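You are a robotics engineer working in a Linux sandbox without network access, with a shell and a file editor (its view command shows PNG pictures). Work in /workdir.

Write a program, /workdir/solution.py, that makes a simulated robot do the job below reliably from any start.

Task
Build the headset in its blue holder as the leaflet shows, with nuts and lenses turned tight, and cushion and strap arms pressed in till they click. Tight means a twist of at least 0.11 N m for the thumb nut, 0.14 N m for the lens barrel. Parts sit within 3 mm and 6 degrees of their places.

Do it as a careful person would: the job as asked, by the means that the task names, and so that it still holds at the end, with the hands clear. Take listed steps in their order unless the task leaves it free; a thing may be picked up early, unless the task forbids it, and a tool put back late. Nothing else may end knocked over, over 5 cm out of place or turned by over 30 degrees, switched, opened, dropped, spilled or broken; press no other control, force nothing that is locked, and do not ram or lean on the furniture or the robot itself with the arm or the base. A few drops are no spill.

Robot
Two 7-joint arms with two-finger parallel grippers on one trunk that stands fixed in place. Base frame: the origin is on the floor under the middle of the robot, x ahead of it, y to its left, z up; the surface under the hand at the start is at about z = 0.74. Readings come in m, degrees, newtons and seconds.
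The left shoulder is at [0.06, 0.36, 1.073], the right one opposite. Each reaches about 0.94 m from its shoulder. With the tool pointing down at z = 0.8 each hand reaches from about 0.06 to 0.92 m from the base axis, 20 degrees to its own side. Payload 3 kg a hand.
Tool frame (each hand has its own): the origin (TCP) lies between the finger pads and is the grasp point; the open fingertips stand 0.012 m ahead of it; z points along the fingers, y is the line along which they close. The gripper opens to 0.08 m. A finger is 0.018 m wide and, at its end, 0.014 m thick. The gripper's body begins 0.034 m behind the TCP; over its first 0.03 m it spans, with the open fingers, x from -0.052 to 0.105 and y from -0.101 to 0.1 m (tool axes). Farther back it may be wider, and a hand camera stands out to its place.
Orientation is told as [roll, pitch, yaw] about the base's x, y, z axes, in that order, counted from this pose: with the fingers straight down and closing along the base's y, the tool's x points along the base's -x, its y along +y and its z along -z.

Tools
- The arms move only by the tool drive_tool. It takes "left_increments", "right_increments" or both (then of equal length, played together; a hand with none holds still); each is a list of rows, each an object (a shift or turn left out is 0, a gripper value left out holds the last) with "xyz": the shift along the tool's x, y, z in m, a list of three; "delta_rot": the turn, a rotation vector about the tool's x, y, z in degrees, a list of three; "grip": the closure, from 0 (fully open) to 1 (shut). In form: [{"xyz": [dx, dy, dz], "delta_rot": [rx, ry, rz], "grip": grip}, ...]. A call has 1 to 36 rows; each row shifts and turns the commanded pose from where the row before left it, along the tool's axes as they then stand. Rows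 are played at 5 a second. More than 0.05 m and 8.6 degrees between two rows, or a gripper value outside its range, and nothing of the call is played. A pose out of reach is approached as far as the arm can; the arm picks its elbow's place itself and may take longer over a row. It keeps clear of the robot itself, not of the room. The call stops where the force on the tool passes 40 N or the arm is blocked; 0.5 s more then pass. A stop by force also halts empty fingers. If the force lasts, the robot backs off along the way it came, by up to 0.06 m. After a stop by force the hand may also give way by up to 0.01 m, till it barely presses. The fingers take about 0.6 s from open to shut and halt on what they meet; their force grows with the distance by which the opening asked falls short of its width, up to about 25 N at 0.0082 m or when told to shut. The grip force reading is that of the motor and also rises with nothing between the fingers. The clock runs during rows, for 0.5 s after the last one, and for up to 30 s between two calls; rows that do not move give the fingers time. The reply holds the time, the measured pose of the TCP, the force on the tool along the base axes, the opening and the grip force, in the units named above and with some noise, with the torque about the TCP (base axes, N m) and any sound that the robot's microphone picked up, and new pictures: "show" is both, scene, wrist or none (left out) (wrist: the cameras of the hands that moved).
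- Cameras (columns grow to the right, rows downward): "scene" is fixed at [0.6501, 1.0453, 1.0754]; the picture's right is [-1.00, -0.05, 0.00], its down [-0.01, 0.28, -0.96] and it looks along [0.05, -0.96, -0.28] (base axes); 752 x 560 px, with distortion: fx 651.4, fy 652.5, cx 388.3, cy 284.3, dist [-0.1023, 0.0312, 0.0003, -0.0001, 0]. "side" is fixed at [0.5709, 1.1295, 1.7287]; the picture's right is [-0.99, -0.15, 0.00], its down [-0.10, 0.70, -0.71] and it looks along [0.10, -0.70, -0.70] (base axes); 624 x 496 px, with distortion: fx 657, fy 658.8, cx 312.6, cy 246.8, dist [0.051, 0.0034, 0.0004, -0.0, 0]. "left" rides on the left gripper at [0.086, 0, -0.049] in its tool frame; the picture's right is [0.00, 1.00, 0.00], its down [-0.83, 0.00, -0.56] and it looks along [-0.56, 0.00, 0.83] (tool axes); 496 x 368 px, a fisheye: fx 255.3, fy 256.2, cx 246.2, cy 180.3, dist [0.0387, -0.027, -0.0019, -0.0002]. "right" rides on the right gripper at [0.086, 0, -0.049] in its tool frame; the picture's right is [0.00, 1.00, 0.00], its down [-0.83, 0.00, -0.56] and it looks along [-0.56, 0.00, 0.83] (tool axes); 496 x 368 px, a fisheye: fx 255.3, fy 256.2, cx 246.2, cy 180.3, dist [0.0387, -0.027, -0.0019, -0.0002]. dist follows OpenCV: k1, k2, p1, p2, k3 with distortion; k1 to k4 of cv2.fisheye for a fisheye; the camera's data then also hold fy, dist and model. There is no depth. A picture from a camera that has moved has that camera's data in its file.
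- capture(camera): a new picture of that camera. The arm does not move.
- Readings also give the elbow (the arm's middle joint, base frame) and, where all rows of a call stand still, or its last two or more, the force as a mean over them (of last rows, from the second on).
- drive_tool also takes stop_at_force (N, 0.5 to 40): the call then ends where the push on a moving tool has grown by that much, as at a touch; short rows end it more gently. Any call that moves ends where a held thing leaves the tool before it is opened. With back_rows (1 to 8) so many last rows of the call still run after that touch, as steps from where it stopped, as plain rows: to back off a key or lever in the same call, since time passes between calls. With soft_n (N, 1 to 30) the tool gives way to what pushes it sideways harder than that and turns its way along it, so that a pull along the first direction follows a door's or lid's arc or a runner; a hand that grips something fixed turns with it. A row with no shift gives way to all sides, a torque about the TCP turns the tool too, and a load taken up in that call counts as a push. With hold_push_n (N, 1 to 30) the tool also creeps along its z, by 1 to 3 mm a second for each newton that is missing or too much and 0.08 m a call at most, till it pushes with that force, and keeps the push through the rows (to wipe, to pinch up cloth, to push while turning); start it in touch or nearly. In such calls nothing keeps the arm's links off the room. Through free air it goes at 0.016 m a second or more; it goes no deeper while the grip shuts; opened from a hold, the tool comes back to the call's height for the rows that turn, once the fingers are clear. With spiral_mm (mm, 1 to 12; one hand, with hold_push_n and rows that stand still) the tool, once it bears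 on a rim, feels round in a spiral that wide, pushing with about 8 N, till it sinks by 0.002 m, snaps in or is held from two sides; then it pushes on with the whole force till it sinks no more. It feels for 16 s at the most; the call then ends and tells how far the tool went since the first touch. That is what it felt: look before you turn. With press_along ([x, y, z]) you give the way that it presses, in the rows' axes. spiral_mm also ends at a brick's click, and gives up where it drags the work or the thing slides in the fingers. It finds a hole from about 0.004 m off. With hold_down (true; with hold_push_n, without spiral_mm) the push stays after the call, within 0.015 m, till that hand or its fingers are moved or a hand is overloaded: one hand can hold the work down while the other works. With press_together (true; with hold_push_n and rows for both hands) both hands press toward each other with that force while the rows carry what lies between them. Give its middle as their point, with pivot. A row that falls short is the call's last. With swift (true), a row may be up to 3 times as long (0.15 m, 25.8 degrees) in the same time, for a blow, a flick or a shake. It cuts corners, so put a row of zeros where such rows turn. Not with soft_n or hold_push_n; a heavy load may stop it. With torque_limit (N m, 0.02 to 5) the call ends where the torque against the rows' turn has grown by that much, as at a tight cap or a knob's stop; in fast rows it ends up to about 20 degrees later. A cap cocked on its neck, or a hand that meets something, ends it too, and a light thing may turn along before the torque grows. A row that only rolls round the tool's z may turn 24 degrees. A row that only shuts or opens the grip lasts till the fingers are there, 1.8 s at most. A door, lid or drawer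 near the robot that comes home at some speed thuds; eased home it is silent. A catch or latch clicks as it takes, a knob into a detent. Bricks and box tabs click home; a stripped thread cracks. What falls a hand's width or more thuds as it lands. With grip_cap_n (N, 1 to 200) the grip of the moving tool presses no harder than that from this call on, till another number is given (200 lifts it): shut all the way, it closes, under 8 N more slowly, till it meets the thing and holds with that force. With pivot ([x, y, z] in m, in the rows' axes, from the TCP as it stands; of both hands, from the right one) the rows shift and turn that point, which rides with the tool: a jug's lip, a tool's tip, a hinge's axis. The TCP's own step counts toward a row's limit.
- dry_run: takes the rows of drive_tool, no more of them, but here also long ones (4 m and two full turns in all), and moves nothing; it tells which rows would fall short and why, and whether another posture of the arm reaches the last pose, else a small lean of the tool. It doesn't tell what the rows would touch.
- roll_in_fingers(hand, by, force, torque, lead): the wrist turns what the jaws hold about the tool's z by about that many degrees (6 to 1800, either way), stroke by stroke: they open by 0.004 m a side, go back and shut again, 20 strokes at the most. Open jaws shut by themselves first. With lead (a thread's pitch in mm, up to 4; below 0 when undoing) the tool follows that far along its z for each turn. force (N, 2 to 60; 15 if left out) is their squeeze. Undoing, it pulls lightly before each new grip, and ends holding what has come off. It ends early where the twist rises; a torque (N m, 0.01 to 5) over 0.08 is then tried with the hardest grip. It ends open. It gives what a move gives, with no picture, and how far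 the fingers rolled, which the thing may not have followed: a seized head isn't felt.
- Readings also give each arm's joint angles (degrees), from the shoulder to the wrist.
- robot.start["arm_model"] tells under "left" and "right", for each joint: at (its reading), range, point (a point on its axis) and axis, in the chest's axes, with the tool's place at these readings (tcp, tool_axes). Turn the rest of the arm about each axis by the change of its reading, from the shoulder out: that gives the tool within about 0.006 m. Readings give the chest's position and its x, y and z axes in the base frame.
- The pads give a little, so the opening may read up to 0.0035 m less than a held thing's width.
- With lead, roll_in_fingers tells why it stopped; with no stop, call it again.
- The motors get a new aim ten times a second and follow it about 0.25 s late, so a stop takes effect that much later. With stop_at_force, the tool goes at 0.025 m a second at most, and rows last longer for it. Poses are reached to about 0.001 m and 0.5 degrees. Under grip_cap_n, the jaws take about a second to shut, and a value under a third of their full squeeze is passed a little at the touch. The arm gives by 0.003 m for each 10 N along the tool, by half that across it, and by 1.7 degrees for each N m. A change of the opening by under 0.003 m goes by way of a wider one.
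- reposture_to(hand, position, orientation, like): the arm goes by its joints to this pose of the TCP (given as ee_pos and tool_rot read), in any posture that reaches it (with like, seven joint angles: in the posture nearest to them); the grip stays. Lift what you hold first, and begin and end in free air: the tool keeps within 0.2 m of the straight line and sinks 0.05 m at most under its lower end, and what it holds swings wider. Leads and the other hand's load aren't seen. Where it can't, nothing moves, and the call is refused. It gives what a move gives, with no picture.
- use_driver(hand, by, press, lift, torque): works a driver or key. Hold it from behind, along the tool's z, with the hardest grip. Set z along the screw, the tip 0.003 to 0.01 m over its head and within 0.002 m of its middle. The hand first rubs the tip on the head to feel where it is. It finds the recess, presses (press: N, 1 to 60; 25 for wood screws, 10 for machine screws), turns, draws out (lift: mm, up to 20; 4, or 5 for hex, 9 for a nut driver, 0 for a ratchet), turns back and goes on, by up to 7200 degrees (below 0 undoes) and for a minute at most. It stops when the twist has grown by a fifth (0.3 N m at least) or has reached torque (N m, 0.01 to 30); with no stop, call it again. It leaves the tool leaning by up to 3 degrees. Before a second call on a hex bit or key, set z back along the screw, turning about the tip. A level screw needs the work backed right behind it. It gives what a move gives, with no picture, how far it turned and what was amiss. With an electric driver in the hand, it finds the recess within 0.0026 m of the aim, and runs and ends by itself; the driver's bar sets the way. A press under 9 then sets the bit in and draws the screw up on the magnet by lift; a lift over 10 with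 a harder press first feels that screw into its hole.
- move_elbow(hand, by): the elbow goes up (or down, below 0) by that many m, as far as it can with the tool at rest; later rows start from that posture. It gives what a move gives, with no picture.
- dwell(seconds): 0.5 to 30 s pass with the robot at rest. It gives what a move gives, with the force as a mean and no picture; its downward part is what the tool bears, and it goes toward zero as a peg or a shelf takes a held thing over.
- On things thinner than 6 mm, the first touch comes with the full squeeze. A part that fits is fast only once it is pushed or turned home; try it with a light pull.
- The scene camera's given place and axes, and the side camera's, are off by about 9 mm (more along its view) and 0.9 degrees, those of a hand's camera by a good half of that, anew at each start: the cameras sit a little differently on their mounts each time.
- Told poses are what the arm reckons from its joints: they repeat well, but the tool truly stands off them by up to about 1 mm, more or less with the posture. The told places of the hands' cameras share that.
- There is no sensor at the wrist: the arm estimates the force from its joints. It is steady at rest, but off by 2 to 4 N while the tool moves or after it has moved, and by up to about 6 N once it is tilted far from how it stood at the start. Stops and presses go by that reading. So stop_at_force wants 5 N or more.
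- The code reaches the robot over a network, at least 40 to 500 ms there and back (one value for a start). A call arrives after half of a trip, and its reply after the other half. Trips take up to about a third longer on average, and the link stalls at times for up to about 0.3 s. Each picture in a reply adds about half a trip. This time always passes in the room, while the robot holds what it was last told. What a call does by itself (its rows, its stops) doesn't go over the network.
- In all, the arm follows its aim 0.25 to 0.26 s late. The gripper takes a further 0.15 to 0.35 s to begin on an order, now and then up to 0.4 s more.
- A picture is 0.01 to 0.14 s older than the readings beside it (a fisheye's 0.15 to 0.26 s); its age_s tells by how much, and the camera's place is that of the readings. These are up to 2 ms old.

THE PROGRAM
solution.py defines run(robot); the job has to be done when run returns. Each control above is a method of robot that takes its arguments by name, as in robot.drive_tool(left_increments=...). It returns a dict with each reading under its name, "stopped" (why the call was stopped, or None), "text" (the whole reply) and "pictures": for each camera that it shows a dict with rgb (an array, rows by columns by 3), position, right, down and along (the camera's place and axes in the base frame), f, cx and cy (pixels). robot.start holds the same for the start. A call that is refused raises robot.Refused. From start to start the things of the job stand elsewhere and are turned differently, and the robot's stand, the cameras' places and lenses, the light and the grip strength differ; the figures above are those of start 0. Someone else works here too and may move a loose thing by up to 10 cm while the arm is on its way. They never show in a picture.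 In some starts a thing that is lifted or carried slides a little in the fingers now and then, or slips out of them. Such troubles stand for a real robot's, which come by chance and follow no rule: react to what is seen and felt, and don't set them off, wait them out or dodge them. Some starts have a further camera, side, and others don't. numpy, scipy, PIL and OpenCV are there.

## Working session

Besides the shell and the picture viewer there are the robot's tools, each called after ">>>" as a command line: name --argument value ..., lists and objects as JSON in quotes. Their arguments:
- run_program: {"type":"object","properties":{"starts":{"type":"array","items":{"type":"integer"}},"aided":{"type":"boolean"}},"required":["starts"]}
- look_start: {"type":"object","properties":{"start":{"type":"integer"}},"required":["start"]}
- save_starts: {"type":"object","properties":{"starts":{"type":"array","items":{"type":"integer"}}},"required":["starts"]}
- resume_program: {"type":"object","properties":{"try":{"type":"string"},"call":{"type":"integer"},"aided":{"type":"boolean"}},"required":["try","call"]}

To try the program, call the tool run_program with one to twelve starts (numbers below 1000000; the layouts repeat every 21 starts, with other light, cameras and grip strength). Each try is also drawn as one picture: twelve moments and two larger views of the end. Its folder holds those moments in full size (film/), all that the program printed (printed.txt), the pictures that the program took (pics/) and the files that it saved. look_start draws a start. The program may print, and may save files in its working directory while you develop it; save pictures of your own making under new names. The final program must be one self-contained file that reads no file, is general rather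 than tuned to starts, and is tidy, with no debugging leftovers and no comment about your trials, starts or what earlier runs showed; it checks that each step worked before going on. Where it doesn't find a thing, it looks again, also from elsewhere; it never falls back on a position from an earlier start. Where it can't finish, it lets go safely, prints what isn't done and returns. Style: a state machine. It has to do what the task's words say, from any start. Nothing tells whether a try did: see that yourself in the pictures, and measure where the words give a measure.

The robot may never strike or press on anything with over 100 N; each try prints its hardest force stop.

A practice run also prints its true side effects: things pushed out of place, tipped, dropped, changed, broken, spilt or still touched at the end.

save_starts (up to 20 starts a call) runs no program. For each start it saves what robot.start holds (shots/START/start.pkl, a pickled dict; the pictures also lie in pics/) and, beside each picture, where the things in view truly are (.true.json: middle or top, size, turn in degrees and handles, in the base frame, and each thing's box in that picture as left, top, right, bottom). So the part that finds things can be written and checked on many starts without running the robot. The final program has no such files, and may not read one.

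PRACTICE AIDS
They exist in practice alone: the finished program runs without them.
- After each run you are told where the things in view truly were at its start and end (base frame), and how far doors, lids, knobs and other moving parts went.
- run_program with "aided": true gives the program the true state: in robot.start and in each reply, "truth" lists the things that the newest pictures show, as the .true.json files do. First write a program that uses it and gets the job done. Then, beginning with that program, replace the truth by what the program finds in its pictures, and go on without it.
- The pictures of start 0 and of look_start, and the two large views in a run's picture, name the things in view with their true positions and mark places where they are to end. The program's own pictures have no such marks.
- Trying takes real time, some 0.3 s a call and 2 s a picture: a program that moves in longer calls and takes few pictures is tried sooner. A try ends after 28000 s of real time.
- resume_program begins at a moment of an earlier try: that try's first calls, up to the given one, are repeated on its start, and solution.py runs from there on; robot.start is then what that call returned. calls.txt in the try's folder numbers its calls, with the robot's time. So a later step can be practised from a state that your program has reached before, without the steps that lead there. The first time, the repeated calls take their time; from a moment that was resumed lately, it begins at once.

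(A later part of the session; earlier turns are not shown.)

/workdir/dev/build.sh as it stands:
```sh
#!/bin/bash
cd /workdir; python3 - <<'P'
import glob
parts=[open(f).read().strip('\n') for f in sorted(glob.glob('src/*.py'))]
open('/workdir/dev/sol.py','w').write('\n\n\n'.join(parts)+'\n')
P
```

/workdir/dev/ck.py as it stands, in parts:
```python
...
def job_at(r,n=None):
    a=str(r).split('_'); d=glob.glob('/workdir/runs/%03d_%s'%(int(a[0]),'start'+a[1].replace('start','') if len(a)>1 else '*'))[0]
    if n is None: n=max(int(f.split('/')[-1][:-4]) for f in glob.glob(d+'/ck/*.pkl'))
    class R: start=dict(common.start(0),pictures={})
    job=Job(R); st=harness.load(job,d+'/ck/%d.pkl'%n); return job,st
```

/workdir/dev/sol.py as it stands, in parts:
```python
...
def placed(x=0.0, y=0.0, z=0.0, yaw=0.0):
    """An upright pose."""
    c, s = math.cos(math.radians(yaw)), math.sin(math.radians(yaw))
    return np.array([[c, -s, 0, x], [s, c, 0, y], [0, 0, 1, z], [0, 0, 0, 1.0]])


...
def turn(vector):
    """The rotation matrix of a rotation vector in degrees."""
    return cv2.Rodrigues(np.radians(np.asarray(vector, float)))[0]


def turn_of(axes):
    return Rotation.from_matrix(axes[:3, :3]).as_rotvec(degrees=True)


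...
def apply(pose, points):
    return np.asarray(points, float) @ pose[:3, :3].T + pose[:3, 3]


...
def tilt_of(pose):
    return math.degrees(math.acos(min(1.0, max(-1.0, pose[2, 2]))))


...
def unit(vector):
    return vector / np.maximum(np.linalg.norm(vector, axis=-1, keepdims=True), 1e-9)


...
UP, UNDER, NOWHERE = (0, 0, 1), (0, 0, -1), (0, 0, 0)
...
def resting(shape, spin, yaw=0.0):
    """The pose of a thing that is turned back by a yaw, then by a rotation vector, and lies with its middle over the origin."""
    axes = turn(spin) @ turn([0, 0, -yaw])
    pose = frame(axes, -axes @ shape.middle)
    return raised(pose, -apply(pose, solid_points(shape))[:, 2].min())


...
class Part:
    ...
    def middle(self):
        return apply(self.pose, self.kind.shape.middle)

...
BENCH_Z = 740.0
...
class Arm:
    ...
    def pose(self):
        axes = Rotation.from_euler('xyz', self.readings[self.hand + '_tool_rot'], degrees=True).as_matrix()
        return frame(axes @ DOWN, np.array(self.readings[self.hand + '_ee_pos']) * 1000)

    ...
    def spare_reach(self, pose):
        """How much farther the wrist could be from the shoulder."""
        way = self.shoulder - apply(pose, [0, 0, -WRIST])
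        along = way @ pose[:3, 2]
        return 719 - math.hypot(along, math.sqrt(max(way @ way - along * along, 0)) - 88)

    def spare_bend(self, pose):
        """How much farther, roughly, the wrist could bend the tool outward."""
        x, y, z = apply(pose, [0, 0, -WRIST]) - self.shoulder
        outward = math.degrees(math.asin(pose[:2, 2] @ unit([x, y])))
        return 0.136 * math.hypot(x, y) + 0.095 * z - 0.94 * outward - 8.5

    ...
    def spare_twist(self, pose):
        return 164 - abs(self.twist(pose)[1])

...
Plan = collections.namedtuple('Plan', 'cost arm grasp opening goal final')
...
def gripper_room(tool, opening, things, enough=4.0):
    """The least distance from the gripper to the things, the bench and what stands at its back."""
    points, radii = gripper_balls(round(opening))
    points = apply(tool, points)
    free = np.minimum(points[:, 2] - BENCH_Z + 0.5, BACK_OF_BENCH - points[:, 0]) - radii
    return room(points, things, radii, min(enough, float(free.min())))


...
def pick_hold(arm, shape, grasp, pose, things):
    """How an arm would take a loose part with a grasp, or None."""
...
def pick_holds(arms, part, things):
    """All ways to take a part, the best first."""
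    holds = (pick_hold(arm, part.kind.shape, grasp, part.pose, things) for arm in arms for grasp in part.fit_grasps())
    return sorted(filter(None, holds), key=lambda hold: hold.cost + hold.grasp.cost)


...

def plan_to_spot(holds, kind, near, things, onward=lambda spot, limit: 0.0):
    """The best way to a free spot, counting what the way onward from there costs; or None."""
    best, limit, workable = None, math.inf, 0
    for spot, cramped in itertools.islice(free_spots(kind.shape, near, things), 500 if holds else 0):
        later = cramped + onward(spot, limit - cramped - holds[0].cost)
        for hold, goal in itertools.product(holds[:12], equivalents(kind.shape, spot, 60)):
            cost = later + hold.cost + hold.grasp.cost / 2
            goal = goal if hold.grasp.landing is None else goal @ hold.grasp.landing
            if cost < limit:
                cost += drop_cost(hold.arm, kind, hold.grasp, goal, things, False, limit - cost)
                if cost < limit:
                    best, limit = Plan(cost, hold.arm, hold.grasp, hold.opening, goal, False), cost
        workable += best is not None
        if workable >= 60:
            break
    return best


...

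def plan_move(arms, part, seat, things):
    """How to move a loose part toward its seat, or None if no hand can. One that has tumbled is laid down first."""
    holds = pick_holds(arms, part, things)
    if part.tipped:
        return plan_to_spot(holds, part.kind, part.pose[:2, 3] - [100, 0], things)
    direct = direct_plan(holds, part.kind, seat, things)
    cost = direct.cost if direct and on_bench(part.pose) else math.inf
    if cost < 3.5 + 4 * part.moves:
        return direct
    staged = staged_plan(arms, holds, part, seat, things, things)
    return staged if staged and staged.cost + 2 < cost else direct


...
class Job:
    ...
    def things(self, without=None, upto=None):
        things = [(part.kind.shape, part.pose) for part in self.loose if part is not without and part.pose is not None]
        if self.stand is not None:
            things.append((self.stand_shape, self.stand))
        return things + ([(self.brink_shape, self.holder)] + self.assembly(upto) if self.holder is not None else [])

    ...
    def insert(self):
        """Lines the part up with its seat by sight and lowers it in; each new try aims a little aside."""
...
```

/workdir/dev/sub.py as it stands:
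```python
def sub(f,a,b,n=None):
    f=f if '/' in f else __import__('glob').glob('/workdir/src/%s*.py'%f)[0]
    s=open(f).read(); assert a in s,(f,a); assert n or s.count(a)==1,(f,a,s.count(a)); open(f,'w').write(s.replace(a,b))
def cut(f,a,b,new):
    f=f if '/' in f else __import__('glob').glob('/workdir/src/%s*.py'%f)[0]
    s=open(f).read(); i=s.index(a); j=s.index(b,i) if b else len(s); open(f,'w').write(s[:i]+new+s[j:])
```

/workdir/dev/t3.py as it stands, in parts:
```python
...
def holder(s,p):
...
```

```bash
cd /workdir && grep -v "^     fit" runs/053_start77/log.txt | sed 's/ q\[[^]]*\]//' | cut -c1-170 | awk '/right thumb nut <-/{f=1} f' | grep -v "^  #.* [0-9]*r  \[.*F \[.*Tz [-0-9.]* *$" | uniq | head -150
```

```text
APPROACH @272 right thumb nut <- thumb nut right tilt 0 final cost 0.0 open 30 [542.4 -512.7 740.0 -0.0 0.0] 
PICK @275
  #277 640s R 7r saf=8.0 [542.1 -512.0 761.3] [0.3 -0.1 -0.1] w29.9 F [1.2 -0.7 0.1] Tz 0.05 
CARRY @279
  #280 644s R 30r  [574.0 -454.4 802.6] pg[335.01 -179.26 -6.12 -0.07 -0.09 -75.99] w0.0 F [0.5 0.4 -0.7] Tz -0.04 STOP 9: the held thing left the tool cmd=meas
      STOPPED stopped in row 9 (right hand): the held thing left the tool; the commanded pose is now the measured one
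RECOVER @280
LOCATE @281
     TUMBLED [283, 285, 287] thumb nut merit 0.53 FAR [545.9 -467.0 748.6] yaw 180 tilt 180
EXAMINE @287
     TUMBLED [289, 291, 293] thumb nut merit 0.41 NEAR [545.8 -467.0 747.4] yaw -99 tilt 179
CHOOSE @293
APPROACH @293 right thumb nut <- thumb nut right tilt 155 stage cost 3.3 open 30 [545.7 -467.1 756.0 -99.0 179.1] 
PICK @295
  #297 722s R 7r saf=8.0 [543.0 -469.0 757.7] [-0.2 -27.0 35.5] w30.0 F [1.3 1.4 -0.8] Tz -0.16 
SET_DOWN @299
  #301 733s R 8r saf=8.0 [565.5 -517.5 756.4] pg[0.05 -0.10 -0.62 -0.25 -0.21 0.00] w14.2 F [0.0 0.3 -1.3] Tz -0.22 
     TUMBLED [306, 308, 310] thumb nut merit 0.26 NEAR [567.5 -504.5 754.3] yaw -137 tilt 122
CHOOSE @310
APPROACH @310 right thumb nut <- thumb nut right tilt 135 stage cost 3.2 open 30 [566.0 -497.4 758.9 -136.9 122.4] 
CHOOSE @312
APPROACH @312 right thumb nut <- thumb nut right tilt 135 stage cost 4.1 open 30 [570.9 -494.1 756.4 -137.3 122.7] 
PICK @314
  #316 774s R 7r saf=8.0 [569.9 -494.3 760.8] [13.4 -11.1 -89.9] w30.4 F [1.2 0.6 0.4] Tz -0.33 
RELOCATE @319
     seen p321 thumb nut [(0.28, '[573 -516 -0]')]
LOCATE @321
     TUMBLED [323, 325, 327] thumb nut merit 0.36 FAR [576.2 -520.8 747.9] yaw 72 tilt 90
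EXAMINE @327
     TUMBLED [329, 331, 333] thumb nut merit 0.30 NEAR [583.1 -524.1 750.6] yaw 133 tilt 94
CHOOSE @333
APPROACH @333 right thumb nut <- thumb nut right tilt 65 stage cost 4.4 open 30 [589.9 -529.4 751.2 133.1 93.7] 
PICK @335
  #337 861s R 7r saf=8.0 [578.1 -521.9 761.0] [10.1 -28.7 -42.6] w29.7 F [-0.6 0.9 -1.2] Tz -0.29 
SET_DOWN @339
  #341 870s R 8r saf=8.0 [566.2 -538.3 756.8] pg[0.04 0.57 -0.73 0.21 0.01 -0.35] w16.4 F [0.8 1.6 -2.9] Tz -0.07 
     TUMBLED [346, 348, 350] thumb nut merit 0.37 NEAR [572.0 -528.0 746.7] yaw -39 tilt 91
CHOOSE @350
APPROACH @350 right thumb nut <- thumb nut right tilt 120 stage cost 12.9 open 30 [563.9 -525.2 746.9 -38.8 90.9] 
PICK @353
  #355 916s R 7r saf=8.0 [571.2 -527.1 758.2] [5.6 29.5 164.0] w29.8 F [1.8 -0.6 1.0] Tz -0.12 
SET_DOWN @357
  #360 931s R 8r saf=8.0 [568.9 -551.4 758.9] pg[0.55 -0.60 -0.37 -0.35 0.01 -0.18] w13.8 F [-0.6 -0.2 -2.2] Tz -0.11 
     TUMBLED [365, 367, 369] thumb nut merit 0.34 NEAR [569.4 -550.3 747.1] yaw 43 tilt 92
CHOOSE @369
APPROACH @369 right thumb nut <- thumb nut right tilt 90 stage cost 9.7 open 30 [564.8 -557.5 747.5 42.7 92.3] 
PICK @371
  #373 970s R 7r saf=8.0 [569.4 -550.6 755.4] [-0.2 2.7 57.8] w30.3 F [0.5 0.5 0.7] Tz 0.00 
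SET_DOWN @375
  #377 978s R 8r saf=8.0 [569.4 -550.3 755.8] pg[0.04 -0.28 -0.64 -0.04 -0.00 -0.06] w14.0 F [0.2 0.2 0.0] Tz -0.05 
     TUMBLED [382, 384, 386] thumb nut merit 0.39 NEAR [570.6 -550.7 747.9] yaw -1 tilt 90
CHOOSE @386
APPROACH @386 right thumb nut <- thumb nut right tilt 90 stage cost 9.7 open 30 [562.0 -550.6 747.9 -1.0 90.0] 
PICK @388
  #390 1012s R 7r saf=8.0 [570.2 -550.3 756.4] [0.3 -0.5 0.9] w29.6 F [0.9 -0.9 1.1] Tz -0.01 
SET_DOWN @392
  #394 1018s R 8r saf=8.0 [570.4 -550.6 756.5] pg[0.35 0.52 -0.06 0.17 -0.01 0.18] w13.7 F [0.2 -0.1 0.5] Tz -0.11 
     TUMBLED [399, 401, 403] thumb nut merit 0.38 NEAR [570.4 -551.0 747.9] yaw -1 tilt 90
CHOOSE @403
APPROACH @403 right thumb nut <- thumb nut right tilt 90 stage cost 9.7 open 30 [561.8 -550.9 747.9 -0.8 90.0] 
PICK @405
  #407 1053s R 7r saf=8.0 [570.2 -550.5 756.2] [-0.1 -0.8 -0.4] w29.7 F [0.5 1.9 1.0] Tz -0.13 
SET_DOWN @409
  #411 1060s R 8r saf=8.0 [570.1 -550.0 756.0] pg[0.14 0.04 -0.09 0.14 -0.06 0.10] w14.0 F [2.0 0.6 -1.3] Tz 0.00 STOP 8 force
     TUMBLED [416, 418, 420] thumb nut merit 0.37 NEAR [570.5 -551.0 747.9] yaw -2 tilt 90
CHOOSE @420
APPROACH @420 right thumb nut <- thumb nut right tilt 90 stage cost 9.7 open 30 [561.9 -550.7 747.9 -1.8 90.0] 
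PICK @422
  #424 1095s R 7r saf=8.0 [570.5 -550.4 755.8] [0.0 -0.7 -0.6] w30.3 F [0.1 0.7 -1.1] Tz -0.03 
SET_DOWN @426
  #428 1101s R 8r saf=8.0 [570.4 -550.0 756.0] pg[-0.19 0.04 -0.04 -0.05 -0.13 0.02] w14.0 F [2.7 1.0 0.7] Tz -0.07 STOP 8 force
     TUMBLED [433, 435, 437] thumb nut merit 0.35 NEAR [570.1 -550.1 747.9] yaw -6 tilt 90
CHOOSE @437
APPROACH @437 right thumb nut <- thumb nut right tilt 90 stage cost 10.1 open 30 [561.5 -549.3 747.9 -5.5 90.0] 
PICK @439
  #441 1136s R 7r saf=8.0 [570.5 -550.9 756.2] [-0.2 -0.8 -4.1] w30.5 F [1.4 0.9 0.5] Tz -0.08 
SET_DOWN @443
  #445 1142s R 8r saf=8.0 [569.9 -550.5 756.3] pg[0.03 -0.65 -0.07 -0.07 -0.21 0.08] w13.8 F [1.8 1.1 2.3] Tz 0.00 
     TUMBLED [450, 452, 454] thumb nut merit 0.37 NEAR [569.4 -556.3 747.9] yaw -1 tilt 90
CHOOSE @454
APPROACH @454 right thumb nut <- thumb nut right tilt 90 stage cost 9.7 open 30 [560.8 -556.1 747.9 -1.5 90.0] 
PICK @456
  #458 1178s R 7r saf=8.0 [569.5 -555.3 756.9] [0.0 -0.2 0.1] w30.2 F [0.2 -1.4 0.1] Tz -0.06 
SET_DOWN @460
  #462 1184s R 8r saf=8.0 [570.5 -549.7 757.1] pg[0.13 0.08 0.05 -0.07 -0.12 0.17] w13.6 F [-0.3 -1.3 2.0] Tz 0.00 
     TUMBLED [467, 469, 471] thumb nut merit 0.38 NEAR [570.5 -550.4 747.9] yaw -1 tilt 90
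CHOOSE @471
APPROACH @471 right thumb nut <- thumb nut right tilt 90 stage cost 9.7 open 30 [561.9 -550.2 747.9 -1.5 90.0] 
PICK @473
  #475 1220s R 7r saf=8.0 [570.3 -550.0 756.1] [0.1 -0.7 -0.2] w29.9 F [0.2 0.4 0.5] Tz -0.12 
SET_DOWN @477
  #479 1226s R 8r saf=8.0 [570.3 -549.6 756.2] pg[-0.47 0.03 -0.00 0.16 -0.13 -0.11] w14.0 F [1.4 -0.5 0.8] Tz 0.03 STOP 8 force
     TUMBLED [484, 486, 488] thumb nut merit 0.36 NEAR [570.0 -550.3 747.9] yaw -2 tilt 90
CHOOSE @488
APPROACH @488 right thumb nut <- thumb nut right tilt 90 stage cost 9.7 open 30 [561.4 -549.9 747.9 -2.4 90.0] 
PICK @490
  #492 1262s R 7r saf=8.0 [569.7 -550.1 757.2] [0.2 -0.5 -0.2] w30.5 F [0.1 -0.5 1.0] Tz -0.09 
SET_DOWN @494
  #496 1268s R 8r saf=8.0 [569.3 -550.7 757.0] pg[0.25 -0.60 -0.17 -0.07 -0.02 0.09] w13.6 F [-0.8 0.0 1.0] Tz -0.10 STOP 8 force
     TUMBLED [501, 503, 505] thumb nut merit 0.36 NEAR [569.7 -550.9 747.9] yaw -0 tilt 90
CHOOSE @505
APPROACH @505 right thumb nut <- thumb nut right tilt 90 stage cost 9.7 open 30 [561.1 -550.8 747.9 -0.4 90.0] 
PICK @507
  #509 1303s R 7r saf=8.0 [569.6 -550.3 756.7] [0.1 -0.3 0.4] w29.6 F [1.1 0.1 -0.1] Tz -0.12 
SET_DOWN @511
  #513 1310s R 8r saf=8.0 [570.0 -549.3 756.4] pg[-0.49 0.08 -0.34 0.14 0.05 -0.03] w13.6 F [-0.2 1.8 1.7] Tz -0.03 
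     TUMBLED [518, 520, 522] thumb nut merit 0.37 NEAR [570.6 -550.1 747.9] yaw -3 tilt 90
CHOOSE @522
APPROACH @522 right thumb nut <- thumb nut right tilt 90 stage cost 9.7 open 30 [562.0 -549.7 747.9 -2.8 90.0] 
PICK @524
  #526 1344s R 7r saf=8.0 [570.6 -549.3 756.2] [0.1 -0.6 -1.0] w30.5 F [1.1 -0.6 1.2] Tz -0.02 
SET_DOWN @528
  #530 1351s R 8r saf=8.0 [570.4 -550.1 756.5] pg[0.30 -0.03 0.17 -0.10 -0.09 0.13] w13.7 F [0.6 -1.3 -0.4] Tz -0.01 STOP 8 force
     TUMBLED [535, 537, 539] thumb nut merit 0.38 NEAR [569.8 -550.9 747.9] yaw -1 tilt 90
CHOOSE @539
APPROACH @539 right thumb nut <- thumb nut right tilt 90 stage cost 9.7 open 30 [561.2 -550.7 747.9 -1.4 90.0] 
PICK @541
  #543 1385s R 7r saf=8.0 [569.8 -550.0 756.4] [0.0 -0.7 -0.4] w30.4 F [1.2 0.1 -0.5] Tz -0.04 
SET_DOWN @545
  #547 1392s R 8r saf=8.0 [570.1 -549.7 756.0] pg[0.05 -0.18 -0.47 0.09 0.26 0.18] w14.0 F [0.4 -1.6 0.0] Tz 0.00 
     TUMBLED [552, 554, 556] thumb nut merit 0.39 NEAR [569.5 -550.0 747.9] yaw -3 tilt 90
CHOOSE @556
APPROACH @556 right thumb nut <- thumb nut right tilt 90 stage cost 9.7 open 30 [560.9 -549.5 747.9 -2.9 90.0] 
PICK @558
  #560 1427s R 7r saf=8.0 [568.8 -549.1 755.9] [0.2 -0.6 -1.2] w29.7 F [1.3 -0.8 1.2] Tz -0.07 
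SET_DOWN @562
  #564 1434s R 8r saf=8.0 [569.3 -549.5 755.9] pg[-0.12 0.10 0.21 0.19 -0.13 0.05] w14.0 F [-1.5 -1.2 0.2] Tz -0.10 STOP 8 force
     TUMBLED [569, 571, 573] thumb nut merit 0.36 NEAR [569.6 -549.9 747.9] yaw -4 tilt 90
CHOOSE @573
APPROACH @573 right thumb nut <- thumb nut right tilt 90 stage cost 9.7 open 30 [561.0 -549.4 747.9 -3.6 90.0] 
PICK @575
  #577 1470s R 7r saf=8.0 [569.3 -548.9 756.0] [-0.1 -0.2 -2.5] w30.3 F [1.2 0.2 -1.2] Tz -0.08 
SET_DOWN @579
  #581 1476s R 8r saf=8.0 [570.1 -549.8 756.1] pg[0.10 0.16 -0.17 0.25 0.04 0.31] w14.0 F [0.7 0.9 0.0] Tz -0.09 
     TUMBLED [586, 588, 590] thumb nut merit 0.39 NEAR [570.4 -550.4 747.9] yaw -0 tilt 90
CHOOSE @590
APPROACH @590 right thumb nut <- thumb nut right tilt 90 stage cost 9.7 open 30 [561.8 -550.4 747.9 -0.3 90.0] 
PICK @592
  #594 1510s R 7r saf=8.0 [570.3 -549.6 757.4] [0.0 -0.8 1.2] w29.8 F [0.0 -1.9 -0.4] Tz -0.11 
SET_DOWN @596
  #598 1516s R 8r saf=8.0 [570.1 -550.5 757.2] pg[0.58 0.08 -0.04 -0.09 0.09 -0.01] w13.7 F [1.0 -0.8 0.4] Tz -0.01 STOP 8 force
     TUMBLED [603, 605, 607] thumb nut merit 0.31 NEAR [570.2 -550.4 747.9] yaw -7 tilt 90
CHOOSE @607
APPROACH @607 right thumb nut <- thumb nut right tilt 90 stage cost 10.3 open 30 [561.6 -549.4 747.9 -6.7 90.0] 
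PICK @609
  #611 1551s R 7r saf=8.0 [570.5 -550.9 756.0] [0.1 -0.3 -4.9] w30.0 F [0.2 -0.4 -1.3] Tz -0.01 
SET_DOWN @613
  #615 1557s R 8r saf=8.0 [570.1 -550.0 755.9] pg[-0.58 -0.41 -0.19 0.12 0.08 -0.15] w14.0 F [1.3 0.0 0.1] Tz 0.03 
     TUMBLED [620, 622, 624] thumb nut merit 0.38 NEAR [568.9 -550.6 747.9] yaw -3 tilt 90
CHOOSE @624
```

```bash
cd /workdir && cat src/35_parts.py
```

```text
# ---------------------------------------------------------------- the parts and their places

DOWN = np.diag([-1.0, 1.0, -1.0])
FINGER_TIP, FINGER_HALF = 12.0, 9.0
TILTS = (-20, -10, 0, 10, 20, 30, 40, 50)
MIDDLE, LENGTHWISE, CROSSWISE, ALL_ROUND = [(0, 0)], (90, 270), (0, 180), range(0, 360, 15)
SQUARE = LENGTHWISE + CROSSWISE
ON_FOOT, ON_END, ON_EDGE, ON_BACK = (0, 0, 0), (0, 90, 0), (90, 0, 0), (0, 180, 0)
ANY_WAY = ON_FOOT, ON_END, ON_BACK
OTHER_FACE = frame(turn([180, 0, 0]), [0, 0, 11.2])

# The tool's pose in a part's frame, the width between the pads, what speaks against the grasp, and
# whether it is firm enough to fit the part with or only serves to move it. One for a part that has
# tipped over has a landing: the pose on the bench in which to let go, so that the part falls back.
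Grasp = collections.namedtuple('Grasp', 'pose width cost firm landing', defaults=[None])
# How many degrees a thread takes to come home, and the twist in N m that proves it tight.
Thread = collections.namedtuple('Thread', 'angle torque')


def pinches(spots, yaws, width, floors, tilts=TILTS, best_tilt=15, cost=0.0, firm=True):
    """Grasps across a part at each spot, closing direction, fingertip height and lean of the tool."""
    grasps = []
    for (u, v), yaw, floor, tilt in itertools.product(spots, yaws, floors, tilts):
        c, s = math.cos(math.radians(tilt)), math.sin(math.radians(tilt))
        tool = frame(turn([0, tilt, 0]) @ DOWN, [3 * s, 0, floor + FINGER_TIP * c + FINGER_HALF * abs(s)])
        extra = abs(tilt - best_tilt) / 30 + 0.15 * (floor - floors[0])
        grasps.append(Grasp(placed(u, v, 0, yaw) @ tool, width, cost + extra, firm))
    return grasps


def skewed(yaws, width, floor, spots=MIDDLE, skews=(15, 30)):
    """Grasps across a flat part that close at a slant to its sides, for when nothing else has room."""
    grasps = []
    for skew in skews:
        c, s = math.cos(math.radians(skew)), math.sin(math.radians(skew))
        grasps += pinches(spots, [yaw + way * skew for yaw in yaws for way in (-1, 1)], (width + 2 * FINGER_HALF * s) / c,
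                          (floor,), (0, 20, 40, 50), cost=20 + skew / 5, firm=False)
    return grasps


def turning(shape, width, yaws, spin, landing, out, floor, tilts=(45, -25)):
    """Grasps, some way out from a part's middle, that turn it about the line along which they close.

    It lies turned by one angle about that line, and is let go at another. Where the two are the
    same, the part is only brought to where it can be turned.
    """
    grasps, cost = [], landing / 20 + 14 * (landing == spin)
    for yaw, tilt in itertools.product(yaws, tilts):
        lies, lands = (resting(shape, [0, angle, 0], yaw) for angle in (spin, landing))
        for grasp in pinches([(out, 0)], CROSSWISE if landing == spin else (180 * (tilt < 0),), width,
                             (floor, floor + 3), (tilt,), tilt):
            grasps.append(Grasp(inverse(lies) @ grasp.pose, width, 2 * grasp.cost + cost, False, lands))
    return grasps


def righting(shape, width, yaws, floor=1.5, out=0.0):
    """Grasps that tip a part from its side onto its foot, and from its back onto its side.

    A flat one is taken some way out, since it has to be turned farther to stay on its side.
    """
    return (turning(shape, width, yaws, 90, 20, 2.5, floor) + turning(shape, width, yaws, 90, 90, 0, floor, (0, 30))
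            + (turning(shape, width, yaws, 180, 96, out, 1.5, (50, -25)) if out else turning(shape, width, yaws, 180, 110, 2.5, 1.5))
            + turning(shape, width, yaws, 180, 180, 0, 1.5, (0, 30)))


def overturning(shape, floor):
    """Grasps that stand a long plate up from its back, so far that it falls onto its foot."""
    return (turning(shape, 56, CROSSWISE, 180, 68, 68, floor, (50,))
            + [grasp for out in (0, 55) for grasp in turning(shape, 56, CROSSWISE, 180, 180, out, floor, (0, 30))])


def toppling(shape):
    """Grasps that lay a long part over when it stands on its edge."""
    return [Grasp(inverse(resting(shape, ON_EDGE)) @ grasp.pose, grasp.width, grasp.cost, False, resting(shape, [61, 0, 0]))
            for grasp in pinches(grid(10, 0, 60, 0, 3, 1), (0, 180), shape.height, (16,), (0,))]


def round_grasps(width, floor):
    """Grasps of a round part from every side. Only an upright tool can screw it in."""
    return (pinches(MIDDLE, ALL_ROUND, width, (floor,), (0,), 0)
            + pinches(MIDDLE, ALL_ROUND, width, (floor,), (20, 30, 40, 50), 0, firm=False))


class Kind:
    """What parts of one sort share.

    hover is how far over its seat such a part is lined up, and proud how far over its seat it comes
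    to bear before it is screwed or clicked home. One that rocks tips in the fingers at a light touch.
    spins are the ways it can lie after a fall. If it is alike on both faces, a badge tells the right one.
    """

    def __init__(self, name, shape, grasps, hover, proud=0.0, thread=None, rocks=False, spins=ANY_WAY, badge=None):
        self.name, self.shape, self.grasps = name, shape, grasps
        self.hover, self.proud, self.thread, self.rocks = hover, proud, thread, rocks
        self.spins, self.badge = spins, badge


class Place:
    """A place in the headset: the kind of part it takes, and its seat in the headset's frame.

    presses are the ways to set the fingertips on a part that has to click home there.
    """

    def __init__(self, name, kind, seat, presses=()):
        self.name, self.kind, self.seat, self.presses = name, kind, seat, presses
        self.filled = False


class Part:
    """A part that isn't fitted yet: where it was last seen, and the grasps that it may be taken with."""

    def __init__(self, kind):
        self.kind, self.pose, self.grasps = kind, None, kind.grasps
        self.moves, self.face_down = 0, False

    def seat(self, place):
        return place.seat @ OTHER_FACE if self.face_down else place.seat

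    @property
    def middle(self):
        return apply(self.pose, self.kind.shape.middle)

    @property
    def tipped(self):
        return tilt_of(self.pose) > 60

    def fit_grasps(self):
        return self.grasps if self.tipped else [grasp for grasp in self.grasps if grasp.landing is None]

    def distrust(self, failed):
        """Counts a failure against a grasp and those that are much like it."""
        def alike(grasp):
            return distance(grasp.pose, failed.pose) < 8 and grasp.pose[:3, 1] @ failed.pose[:3, 1] > 0.95

        self.grasps = [grasp._replace(cost=grasp.cost + 2 * alike(grasp)) for grasp in self.grasps]


def camera_kind():
    shape = camera_shape()
    grasps = pinches(MIDDLE, SQUARE, 16, (6, 8, 11)) + skewed(SQUARE, 16, 6) + righting(shape, 16, SQUARE)
    return Kind('camera module', shape, grasps, 14)


def board_kind():
    shape = board_shape()
    grasps = (pinches(MIDDLE, LENGTHWISE, 16, (4.5, 6)) + pinches(MIDDLE, CROSSWISE, 32, (6.5,), cost=2.0, firm=False)
              + overturning(shape, 2.5))
    return Kind('main board', shape, grasps, 49, spins=(ON_FOOT, ON_BACK))


def battery_kind():
    shape = battery_shape()
    grasps = (pinches([(-11, 0), (11, 0)], CROSSWISE, 36, (4.7,), cost=0.2) + pinches(MIDDLE, CROSSWISE, 36, (4.7,))
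              + pinches(MIDDLE, LENGTHWISE, 48, (4.7,)) + skewed(CROSSWISE, 36, 2.5)
              + righting(shape, 36, CROSSWISE, 26, 15) + righting(shape, 48, LENGTHWISE, 18, 13))
    return Kind('battery', shape, grasps, 9, spins=(*ANY_WAY, ON_EDGE))


def fan_kind():
    shape = fan_shape()
    grasps = (pinches([(-11, 0), (11, 0)], CROSSWISE, 40, (4.7,), cost=0.3) + pinches(MIDDLE, SQUARE, 40, (4.7,))
              + pinches([(0, -11), (0, 11)], LENGTHWISE, 40, (4.7,), cost=0.3) + skewed(SQUARE, 40, 2.5)
              + righting(shape, 40, SQUARE, 20, 13))
    return Kind('fan', shape, grasps, 9)


def carrier_kind():
    shape = carrier_shape()
    grasps = (pinches(MIDDLE, CROSSWISE, 56, (6.5,))
              + pinches([(-20, 0), (20, 0)], CROSSWISE, 56, (8,), cost=2.0, firm=False)
              + pinches([(-45, 0), (45, 0), (-70, 0), (70, 0)], CROSSWISE, 56, (7,), cost=4.0, firm=False)
              + pinches(MIDDLE, LENGTHWISE, 19, (14.8,), cost=5.0, firm=False)
              + overturning(shape, 1.0))
    return Kind('screen carrier', shape, grasps, 47, rocks=True, spins=(ON_FOOT, ON_BACK))


def screen_kind():
    shape = screen_shape()
    grasps = pinches(MIDDLE, SQUARE, 44, (4.5,)) + skewed(SQUARE, 44, 2.5) + righting(shape, 44, SQUARE, 24, 14)
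    return Kind('eye screen', shape, grasps, 9)


def housing_kind():
    grasps = (pinches([(0, EYE[1])], LENGTHWISE, 25, (21.5,), best_tilt=0)
              + pinches([(0, 46.5), (-45, -46.5), (45, -46.5)], CROSSWISE, 3, (27.5,), best_tilt=0, cost=5.0, firm=False)
              + pinches([(-98, 0), (98, 0)], LENGTHWISE, 18, (27.5,), best_tilt=0, cost=6.0, firm=False))
    return Kind('visor housing', housing_shape(), grasps, 24, spins=(ON_FOOT,))


def nut_kind():
    shape = nut_shape()
    return Kind('thumb nut', shape, round_grasps(16, 9.4) + righting(shape, 16, ALL_ROUND), 17, 5.0, Thread(2250, 0.135))


def lens_kind():
    shape = lens_shape()
    grasps = round_grasps(49, 11) + righting(shape, 49, ALL_ROUND, 16.5, 7)
    return Kind('lens barrel', shape, grasps, 14, 2.0, Thread(90, 0.25))


def cushion_kind():
    grasps = (pinches([(0, 41)], CROSSWISE, 13, (15, 20), best_tilt=0)
              + pinches([(-85, 0), (85, 0)], LENGTHWISE, 13, (35,), best_tilt=0, cost=2.0))
    return Kind('face cushion', cushion_shape(), grasps, 24, 1.2, spins=(ON_FOOT,))


def strap_kind():
    shape = strap_shape()
    grasps = (pinches([(20, 0), (30, 0), (40, 0)], (0,), 24.5, (2,), (40, 45, 50), best_tilt=45)
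              + pinches([(5, 0), (-12, 0), (22, 0)], CROSSWISE, 24.5, (3, 7.2), (0, 20), 0, firm=False)
              + pinches([(-30, 0), (37, 0), (50, 0)], CROSSWISE, 24.5, (3, 7.2), (0, 20, 40), 0, 1.5, False)
              + pinches([(-50, 0)], CROSSWISE, 18, (3,), (0, 20, 40), 0, 3.0, False)
              + skewed(CROSSWISE, 24.5, 3, ((-10, 0), (30, 0)), (20, 40)) + toppling(shape))
    return Kind('strap arm', shape, grasps, 26, 1.5, spins=(ON_FOOT, ON_EDGE, (0, -90, 0)), badge=grille_shape())


def leaflet_places():
    """The places of the headset in the order of the leaflet."""
    camera, screen, nut, lens, strap = camera_kind(), screen_kind(), nut_kind(), lens_kind(), strap_kind()
    sides = (('left', -1), ('right', 1))
    standing = frame(turn([0, -90, 0]), [-SOCKET + 5.6, 0, 91.5])
    return [
        *(Place(f'{name} camera module', camera, placed(side * POCKET[0], POCKET[1], 12)) for name, side in sides),
        Place('main board', board_kind(), placed(0, PLATE, 15.4)),
        Place('fan', fan_kind(), placed(BAY, PLATE, 17.9)),
        Place('battery', battery_kind(), placed(-BAY, PLATE, 17.6)),
        Place('screen carrier', carrier_kind(), placed(0, PLATE, 17.6)),
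        *(Place(f'{name} eye screen', screen, placed(side * EYE[0], EYE[1], 32.3)) for name, side in sides),
        Place('visor housing', housing_kind(), placed(0, 0, 21.4)),
        *(Place(f'{name} thumb nut', nut, placed(side * STUD, 0, 47.5)) for name, side in sides),
        *(Place(f'{name} lens barrel', lens, placed(side * EYE[0], EYE[1], 45.9)) for name, side in sides),
        Place('face cushion', cushion_kind(), placed(0, 0, 50.7),
              pinches(MIDDLE, (38, 142, 218, 322), 80, (89,), (0, 10, 20), 0)),
        *(Place(f'{name} strap arm', strap, placed(yaw=90 + 90 * side) @ standing,
                pinches([(side * SOCKET, 0)], SQUARE, 0, (150,), (0, 10, 20), 0)) for name, side in sides)]
```

```bash
cd /workdir && cat src/10_geometry.py; sed -n 1,174p src/20_shape.py
```

```text
# ---------------------------------------------------------------- geometry

def placed(x=0.0, y=0.0, z=0.0, yaw=0.0):
    """An upright pose."""
    c, s = math.cos(math.radians(yaw)), math.sin(math.radians(yaw))
    return np.array([[c, -s, 0, x], [s, c, 0, y], [0, 0, 1, z], [0, 0, 0, 1.0]])


def frame(axes, origin):
    pose = np.eye(4)
    pose[:3, :3], pose[:3, 3] = axes, origin
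    return pose


def turn(vector):
    """The rotation matrix of a rotation vector in degrees."""
    return cv2.Rodrigues(np.radians(np.asarray(vector, float)))[0]


def turn_of(axes):
    return Rotation.from_matrix(axes[:3, :3]).as_rotvec(degrees=True)


def motion(six):
    """A pose from a shift and a rotation vector."""
    return frame(turn(six[3:]), six[:3])


def six_of(pose):
    return np.r_[pose[:3, 3], turn_of(pose)]


def inverse(pose):
    return np.linalg.inv(pose)


def apply(pose, points):
    return np.asarray(points, float) @ pose[:3, :3].T + pose[:3, 3]


def shifted(pose, shift):
    return frame(pose[:3, :3], pose[:3, 3] + shift)


def raised(pose, height):
    return shifted(pose, [0, 0, height])


def levelled(pose, z):
    return placed(*pose[:2, 3], z, yaw_of(pose))


def yaw_of(pose):
    return math.degrees(math.atan2(pose[1, 0] - pose[0, 1], pose[0, 0] + pose[1, 1]))


def tilt_of(pose):
    return math.degrees(math.acos(min(1.0, max(-1.0, pose[2, 2]))))


def wrap(angle, period=360.0):
    return (angle + period / 2) % period - period / 2


def unit(vector):
    return vector / np.maximum(np.linalg.norm(vector, axis=-1, keepdims=True), 1e-9)


def distance(a, b):
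    return float(np.linalg.norm(a[:3, 3] - b[:3, 3]))


def rectangle(u, v, length, width):
    return np.array([[1, -1], [1, 1], [-1, 1], [-1, -1]]) * [length / 2, width / 2] + [u, v]


def circle(u, v, radius, sides=24):
    angles = np.arange(sides) * 2 * np.pi / sides
    return np.c_[u + radius * np.cos(angles), v + radius * np.sin(angles)]


def mirrored(half):
    """A closed outline from its right half, given from front to back."""
    half = np.array(half, float)
    return np.r_[half, half[::-1] * [-1, 1]]


def inset(outline, by):
    along = unit(np.roll(outline, -1, 0) - outline)
    inward = np.c_[-along[:, 1], along[:, 0]]
    both = inward + np.roll(inward, 1, 0)
    return outline + by * both / np.sum(both * inward, 1, keepdims=True)
# ---------------------------------------------------------------- models of things

UP, UNDER, NOWHERE = (0, 0, 1), (0, 0, -1), (0, 0, 0)


class Shape:
    """A rigid thing in its own frame: upright prisms, and the edges a camera sees of them.

    An edge's sign is 1 where the thing's side of it is the brighter, -1 where it is the
    darker and 0 where that depends on the light.
    """

    BORDER = 40.0

    def __init__(self, spacing, period=360, cell=0.5):
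        """spacing lies between edge samples; after a turn by the period (0: any) it is the same."""
        self.spacing, self.period, self.cell = spacing, period, cell
        self.samples, self.prisms, self.swatches, self.body = [], [], {}, {}

    def line(self, a, b, sign=0, weight=1.0, seen=NOWHERE, unseen=NOWHERE, bulge=0.0):
        """A straight edge that counts while one face looks toward the camera and another away.

        With a bulge it is the right-hand outline of a rod of that radius.
        """
        a, b = np.array(a, float), np.array(b, float)
        length = np.linalg.norm(b - a)
        margin = 1.0 if length > 9 else 0.0
        count = max(1, round((length - 2 * margin) / self.spacing)) if weight else 0
        for s in margin + (np.arange(count) + 0.5) / max(count, 1) * (length - 2 * margin):
            self.samples.append([*(a + (b - a) * s / length), *((b - a) / length), sign, weight, *seen, *unseen, bulge])

    def mark(self, outline, z, sign=0, weight=1.0, face=UP):
        """A level outline, with the thing on the left of its way."""
        for a, b in zip(outline, np.roll(outline, -1, 0)):
            self.line([*a, z], [*b, z], sign, weight, face)

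    def walls(self, outline, low, high, sign=0, top=1.0, crease=0.5, sides=0.5, foot=0.5):
        """The edges of upright walls, weighted by kind; a crease is a top edge over a wall in view."""
        ends = np.roll(outline, -1, 0)
        along = unit(ends - outline)
        outward = np.c_[along[:, 1], -along[:, 0], np.zeros(len(along))]
        for a, b, before, face in zip(outline, ends, np.roll(outward, 1, 0), outward):
            self.line([*a, high], [*b, high], sign, top, UP, face)
            self.line([*a, high], [*b, high], 1, crease, UP, -face)
            self.line([*a, low], [*b, low], min(sign, 0), foot, face)
            self.line([*a, low], [*a, high], min(sign, 0), sides, before, face)
            self.line([*a, high], [*a, low], min(sign, 0), sides, face, before)
            self.line([*b, high], [*a, high], min(sign, 0), foot, face, UP)
            self.line([*b, low], [*a, low], min(sign, 0), foot, UNDER, face)

    def prism(self, outline, low, high, holes=(), **edges):
        """A solid with the edges of its outer walls."""
        self.bulk(outline, low, high, holes)
        self.walls(outline, low, high, **edges)

    def bulk(self, outline, low, high, holes=()):
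        """A solid that hides and obstructs."""
        self.prisms.append((low, high, outline, holes))

    def swatch(self, colour, points, z):
        """Places where the thing shows a known colour from above."""
        self.swatches.setdefault(colour, []).extend((u, v, z) for u, v in points)

    def body_colour(self, colour, points, z):
        """Places inside a thing whose sides and back have another colour than its top."""
        self.body = {colour: [(u, v, z) for u, v in points]}

    def finish(self):
        table = np.array(self.samples)
        self.points, self.tangents = table[:, :3], table[:, 3:6]
        self.signs, self.weights = table[:, 6], table[:, 7]
        self.faces = table[:, 8:14].reshape(-1, 2, 3)
        self.bulges = table[:, 14:15]
        corners = np.concatenate([outline for _, _, outline, _ in self.prisms])
        self.height = max(high for _, high, _, _ in self.prisms)
        self.radius = float(np.linalg.norm(corners, axis=1).max())
        self.origin = corners.min(0) - self.BORDER
        bottom = min(low for low, _, _, _ in self.prisms)
        self.box = np.array([[*corners.min(0), bottom], [*corners.max(0), self.height]]) + [[-self.BORDER], [self.BORDER]]
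        self.middle = self.box.mean(0)
        self.extent = float(np.linalg.norm(np.abs(self.box).max(0) - self.BORDER)) + self.BORDER
        size = np.ceil((corners.max(0) + self.BORDER - self.origin) / self.cell).astype(int)
        layers = {}
        for low, high, outline, holes in self.prisms:
            mask = np.zeros(4 * size[::-1], np.uint8)
            for ring, value in [(outline, 255)] + [(hole, 0) for hole in holes]:
                cells = np.round((ring - self.origin) / self.cell * 4 - 0.5).astype(np.int32)
                cv2.fillPoly(mask, [cells], value)
            mask = cv2.resize(mask, tuple(size), interpolation=cv2.INTER_AREA) > 160
            layers[low, high] = layers.get((low, high), False) | mask
        self.layers = []
        for (low, high), mask in layers.items():
            outside, inside = ndimage.distance_transform_edt(~mask), ndimage.distance_transform_edt(mask)
            field = np.where(mask, 0.5 - inside, outside - 0.5) * self.cell
            self.layers.append((low, high, field.astype(np.float32).T))
        return self

    def clearance(self, points):
        """How far points in the thing's frame are from it; negative inside, BORDER at most."""
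        size = self.layers[0][2].shape
        cells = np.floor((points[..., :2] - self.origin) / self.cell).astype(int)
        i, j = np.clip(cells[..., 0], 0, size[0] - 1), np.clip(cells[..., 1], 0, size[1] - 1)
        least = np.full(points.shape[:-1], self.BORDER)
        for low, high, field in self.layers:
            across = field[i, j]
            over = np.maximum(points[..., 2] - high, low - points[..., 2])
            gap = np.hypot(np.maximum(across, 0), np.maximum(over, 0))
            least = np.minimum(least, gap + np.minimum(np.maximum(across, over), 0))
        return least

    def hides(self, points, eye):
        """Which points, in the thing's frame, it hides from the eye."""
        way = unit(eye - points)
        hidden = np.zeros(len(points), bool)
        nearest = np.clip(-np.sum(points * way, 1), 0, None)
        near = np.linalg.norm(points + way * nearest[:, None], axis=1) < self.radius + self.height
        index = np.flatnonzero(near)
        reach = np.linalg.norm(eye - points[index], axis=1)
        gone = np.full(len(index), 1.0)
        for _ in range(40):
            if not len(index):
                break
            gap = self.clearance(points[index] + way[index] * gone[:, None])
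            hidden[index[gap < -0.3]] = True
            gone = gone + np.maximum(gap, 1.0)
            going = (gap >= -0.3) & (gone < reach)
            index, gone, reach = index[going], gone[going], reach[going]
        return hidden


def grid(u, v, length, width, columns, rows):
    us = np.linspace(-length / 2, length / 2, columns) if columns > 1 else [0]
    vs = np.linspace(-width / 2, width / 2, rows) if rows > 1 else [0]
    return [(u + a, v + b) for a in us for b in vs]


def around(outline, count):
    """Points spread evenly along a closed outline."""
    ring = np.r_[outline, outline[:1]]
    run = np.r_[0, np.cumsum(np.linalg.norm(np.diff(ring, axis=0), axis=1))]
    at = (np.arange(count) + 0.5) / count * run[-1]
    return np.c_[np.interp(at, run, ring[:, 0]), np.interp(at, run, ring[:, 1])]


@functools.cache
def solid_points(shape):
    """Points along the edges of a thing's solids."""
    points = []
    for low, high, outline, _ in shape.prisms:
        length = np.linalg.norm(np.roll(outline, -1, 0) - outline, axis=1).sum()
        ring = np.r_[outline[::max(1, len(outline) // 8)], around(outline, math.ceil(length / 6))]
        points += [np.c_[ring, np.full(len(ring), z)] for z in (low, high)]
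    return np.concatenate(points)


def resting(shape, spin, yaw=0.0):
    """The pose of a thing that is turned back by a yaw, then by a rotation vector, and lies with its middle over the origin."""
    axes = turn(spin) @ turn([0, 0, -yaw])
    pose = frame(axes, -axes @ shape.middle)
    return raised(pose, -apply(pose, solid_points(shape))[:, 2].min())


def room(points, things, radii=0.0, enough=Shape.BORDER):
    """The least distance from points or balls to any of the things, up to what is enough."""
    radii = np.broadcast_to(radii, len(points))
    least, low, high = min(enough, Shape.BORDER - radii.max()), points.min(0), points.max(0)
    for shape, pose in things:
        if math.dist(pose[:3, 3], np.clip(pose[:3, 3], low, high)) < shape.extent:
            local = (points - pose[:3, 3]) @ pose[:3, :3]
            slack = (Shape.BORDER - least - radii)[:, None]
            near = np.all((local > shape.box[0] + slack) & (local < shape.box[1] - slack), 1)
            if near.any():
                least = min(least, float((shape.clearance(local[near]) - radii[near]).min()))
    return least
```

```bash
cd /workdir/dev && cat ck.py && cat > /tmp/a.py <<'E'
import sys; sys.path.insert(0,'/workdir/dev')
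from ck import *
import sol
from sol import *
job=job_at('053_start77',403)
part=job.part; things=job.things(part)
print(part.pose)
holds=pick_holds(job.arms,part,things)
for h in holds[:20]:
    t=part.pose@h.grasp.pose
    print(h.arm.hand,'%.1f %.1f'%(h.cost,h.grasp.cost),None if h.grasp.landing is None else round(tilt_of(h.grasp.landing)),t[:3,2].round(2),t[:3,1].round(2))
arm=job.arms[1]
for g in part.grasps:
    if g.landing is not None and tilt_of(g.landing)<30:
        t=part.pose@g.pose
        if abs(t[2,1])<0.2 and t[2,2]<0: print('%.1f'%g.cost,t[:3,2].round(2),t[:3,1].round(2),'reach %.0f twist %.0f bend %.0f'%(arm.spare_reach(t),arm.spare_twist(t),arm.spare_bend(t)),'room %.1f'%gripper_room(t,30,things), '%.1f'%gripper_room(t,30,[(part.kind.shape,part.pose)]))
E
python3 /tmp/a.py
```

```text
import sys,os; sys.path.insert(0,'/workdir/dev')
os.chdir('/tmp')
import harness, glob, common
from sol import *
def job_at(r,n=None):
    a=str(r).split('_'); d=glob.glob('/workdir/runs/%03d_%s'%(int(a[0]),'start'+a[1].replace('start','') if len(a)>1 else '*'))[0]
    if n is None: n=max(int(f.split('/')[-1][:-4]) for f in glob.glob(d+'/ck/*.pkl'))
    class R: start=dict(common.start(0),pictures={})
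    job=Job(R); st=harness.load(job,d+'/ck/%d.pkl'%n); return job,stTraceback (most recent call last):
  File "/tmp/a.py", line 6, in <module>
    part=job.part; things=job.things(part)
         ^^^^^^^^
AttributeError: 'tuple' object has no attribute 'part'
```

```bash
cd /workdir/dev && sed -i "s/job=job_at('053_start77',403)/job,_=job_at('053_start77',403)/" /tmp/a.py && python3 /tmp/a.py
```

```text
[[   0.      0.01    1.    561.82]
 [  -0.      1.     -0.01 -550.88]
 [  -1.      0.      0.    747.9 ]
 [   0.      0.      0.      1.  ]]
right 0.8 18.5 90 [-0.  0. -1.] [0.01 1.   0.  ]
right 0.0 19.4 90 [-0.  0. -1.] [0.01 1.   0.  ]
1.0 [-0.71  0.01 -0.71] [0.01 1.   0.  ] reach 84 twist 134 bend 109 room -7.0 2.0
1.9 [-0.71  0.01 -0.71] [0.01 1.   0.  ] reach 85 twist 134 bend 110 room -7.0 4.0
1.0 [-0.42  0.01 -0.91] [-0.01 -1.   -0.  ] reach 160 twist 12 bend 88 room -6.2 2.0
1.9 [-0.42  0.01 -0.91] [-0.01 -1.   -0.  ] reach 160 twist 12 bend 88 room -6.2 4.0
```

```bash
cd /workdir && cat > /tmp/e.py <<'E'
import sys; sys.path.insert(0,'/workdir/dev')
from sub import *
sub('60','''def plan_to_spot(holds, kind, near, things, onward=lambda spot, limit: 0.0):
    """The best way to a free spot, counting what the way onward from there costs; or None."""''','''def plan_to_spot(holds, kind, near, things, onward=lambda spot, limit: 0.0, suits=lambda goal: True):
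    """The best way to a free spot that suits, counting what the way onward from there costs; or None."""''')
sub('60','''                if cost < limit:
                    best, limit = Plan(cost, hold.arm, hold.grasp, hold.opening, goal, False), cost
''','''                if cost < limit and suits(goal):
                    best, limit = Plan(cost, hold.arm, hold.grasp, hold.opening, goal, False), cost
''')
sub('60','''def plan_move(arms, part, seat, things):''','''def righting_plan(arms, holds, part, things):
    """The best way to lay a tipped part down so that it stands, or can be turned on from there; or None."""
    shape = part.kind.shape

    def suits(goal):
        tilt = 90 * round(tilt_of(goal) / 90 - 0.4)
        axes = turn(unit(np.cross(UP, goal[:3, 2])) * (tilt - tilt_of(goal))) @ goal[:3, :3]
        pose = placed(*apply(goal, shape.middle)[:2], BENCH_Z) @ resting(shape, turn_of(axes))
        turns = (grasp for grasp in part.grasps if grasp.landing is not None and tilt_of(grasp.landing) < tilt - 15)
        holds = (pick_hold(arm, shape, grasp, pose, things) for grasp in turns for arm in arms
                 if abs(pose[2] @ grasp.pose[:, 1]) < 0.15)
        return not tilt or any(hold and hold.cost < 3 for hold in holds)

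    return plan_to_spot(holds, part.kind, part.pose[:2, 3] - [100, 0], things, suits=suits)


def plan_move(arms, part, seat, things):''')
sub('60','''        return plan_to_spot(holds, part.kind, part.pose[:2, 3] - [100, 0], things)
    direct''','''        return righting_plan(arms, holds, part, things)
    direct''')
E
python3 /tmp/e.py; dev/build.sh; cat > /tmp/a.py <<'E'
import sys,time; sys.path.insert(0,'/workdir/dev')
from ck import *
for r,n in [('053_start77',x) for x in (293,333,350,369,403)]+[('049_start45',x) for x in (321,345,361,379)]:
    job,_=job_at(r,n)
    part=job.part; things=job.things(part); t=time.time()
    p=plan_move(job.arms,part,job.holder@job.place.seat,things)
    print(r,n,part.middle.round(),round(tilt_of(part.pose)),part.pose[:3,2].round(2),'->',p and (p.arm.hand,round(p.cost,1),p.goal[:3,3].round(),round(tilt_of(p.goal)),p.goal[:3,2].round(2)),'%.1fs'%(time.time()-t))
E
python3 /tmp/a.py
```

```text
053_start77 293 [ 546. -467.  747.] 179 [ 0.01  0.01 -1.  ] -> ('right', 3.3, array([ 566., -597.,  753.]), 110, array([ 0.47,  0.81, -0.34])) 3.3s
053_start77 333 [ 583. -524.  751.] 94 [-0.79  0.61 -0.06] -> ('right', np.float64(4.4), array([ 569., -533.,  742.]), 20, array([0.17, 0.3 , 0.94])) 0.2s
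053_start77 350 [ 572. -528.  747.] 91 [ 0.95 -0.33 -0.02] -> ('right', np.float64(12.9), array([ 574., -563.,  748.]), 90, array([-0.5 , -0.87,  0.  ])) 0.3s
053_start77 369 [ 569. -550.  747.] 92 [ 0.53  0.85 -0.04] -> ('right', 9.7, array([ 566., -563.,  748.]), 90, array([ 0.5 , -0.87,  0.  ])) 0.2s
053_start77 403 [ 570. -551.  748.] 90 [ 1.   -0.01  0.  ] -> ('right', 9.7, array([ 566., -563.,  748.]), 90, array([ 0.5 , -0.87,  0.  ])) 0.2s
049_start45 321 [681. -50. 748.] 90 [-0.99 -0.13  0.  ] -> ('left', 0.9, array([627.,  10., 742.]), 20, array([0.34, 0.  , 0.94])) 0.7s
049_start45 345 [632.  -0. 748.] 90 [-0.38 -0.93  0.  ] -> None 0.5s
049_start45 361 [627.   4. 747.] 91 [-0.5  -0.87 -0.01] -> ('left', 11.3, array([561.,  30., 748.]), 90, array([1., 0., 0.])) 0.5s
049_start45 379 [572.  30. 748.] 90 [1.   0.02 0.  ] -> ('left', np.float64(2.0), array([567.,  30., 742.]), 20, array([0.34, 0.  , 0.94])) 0.5s
```

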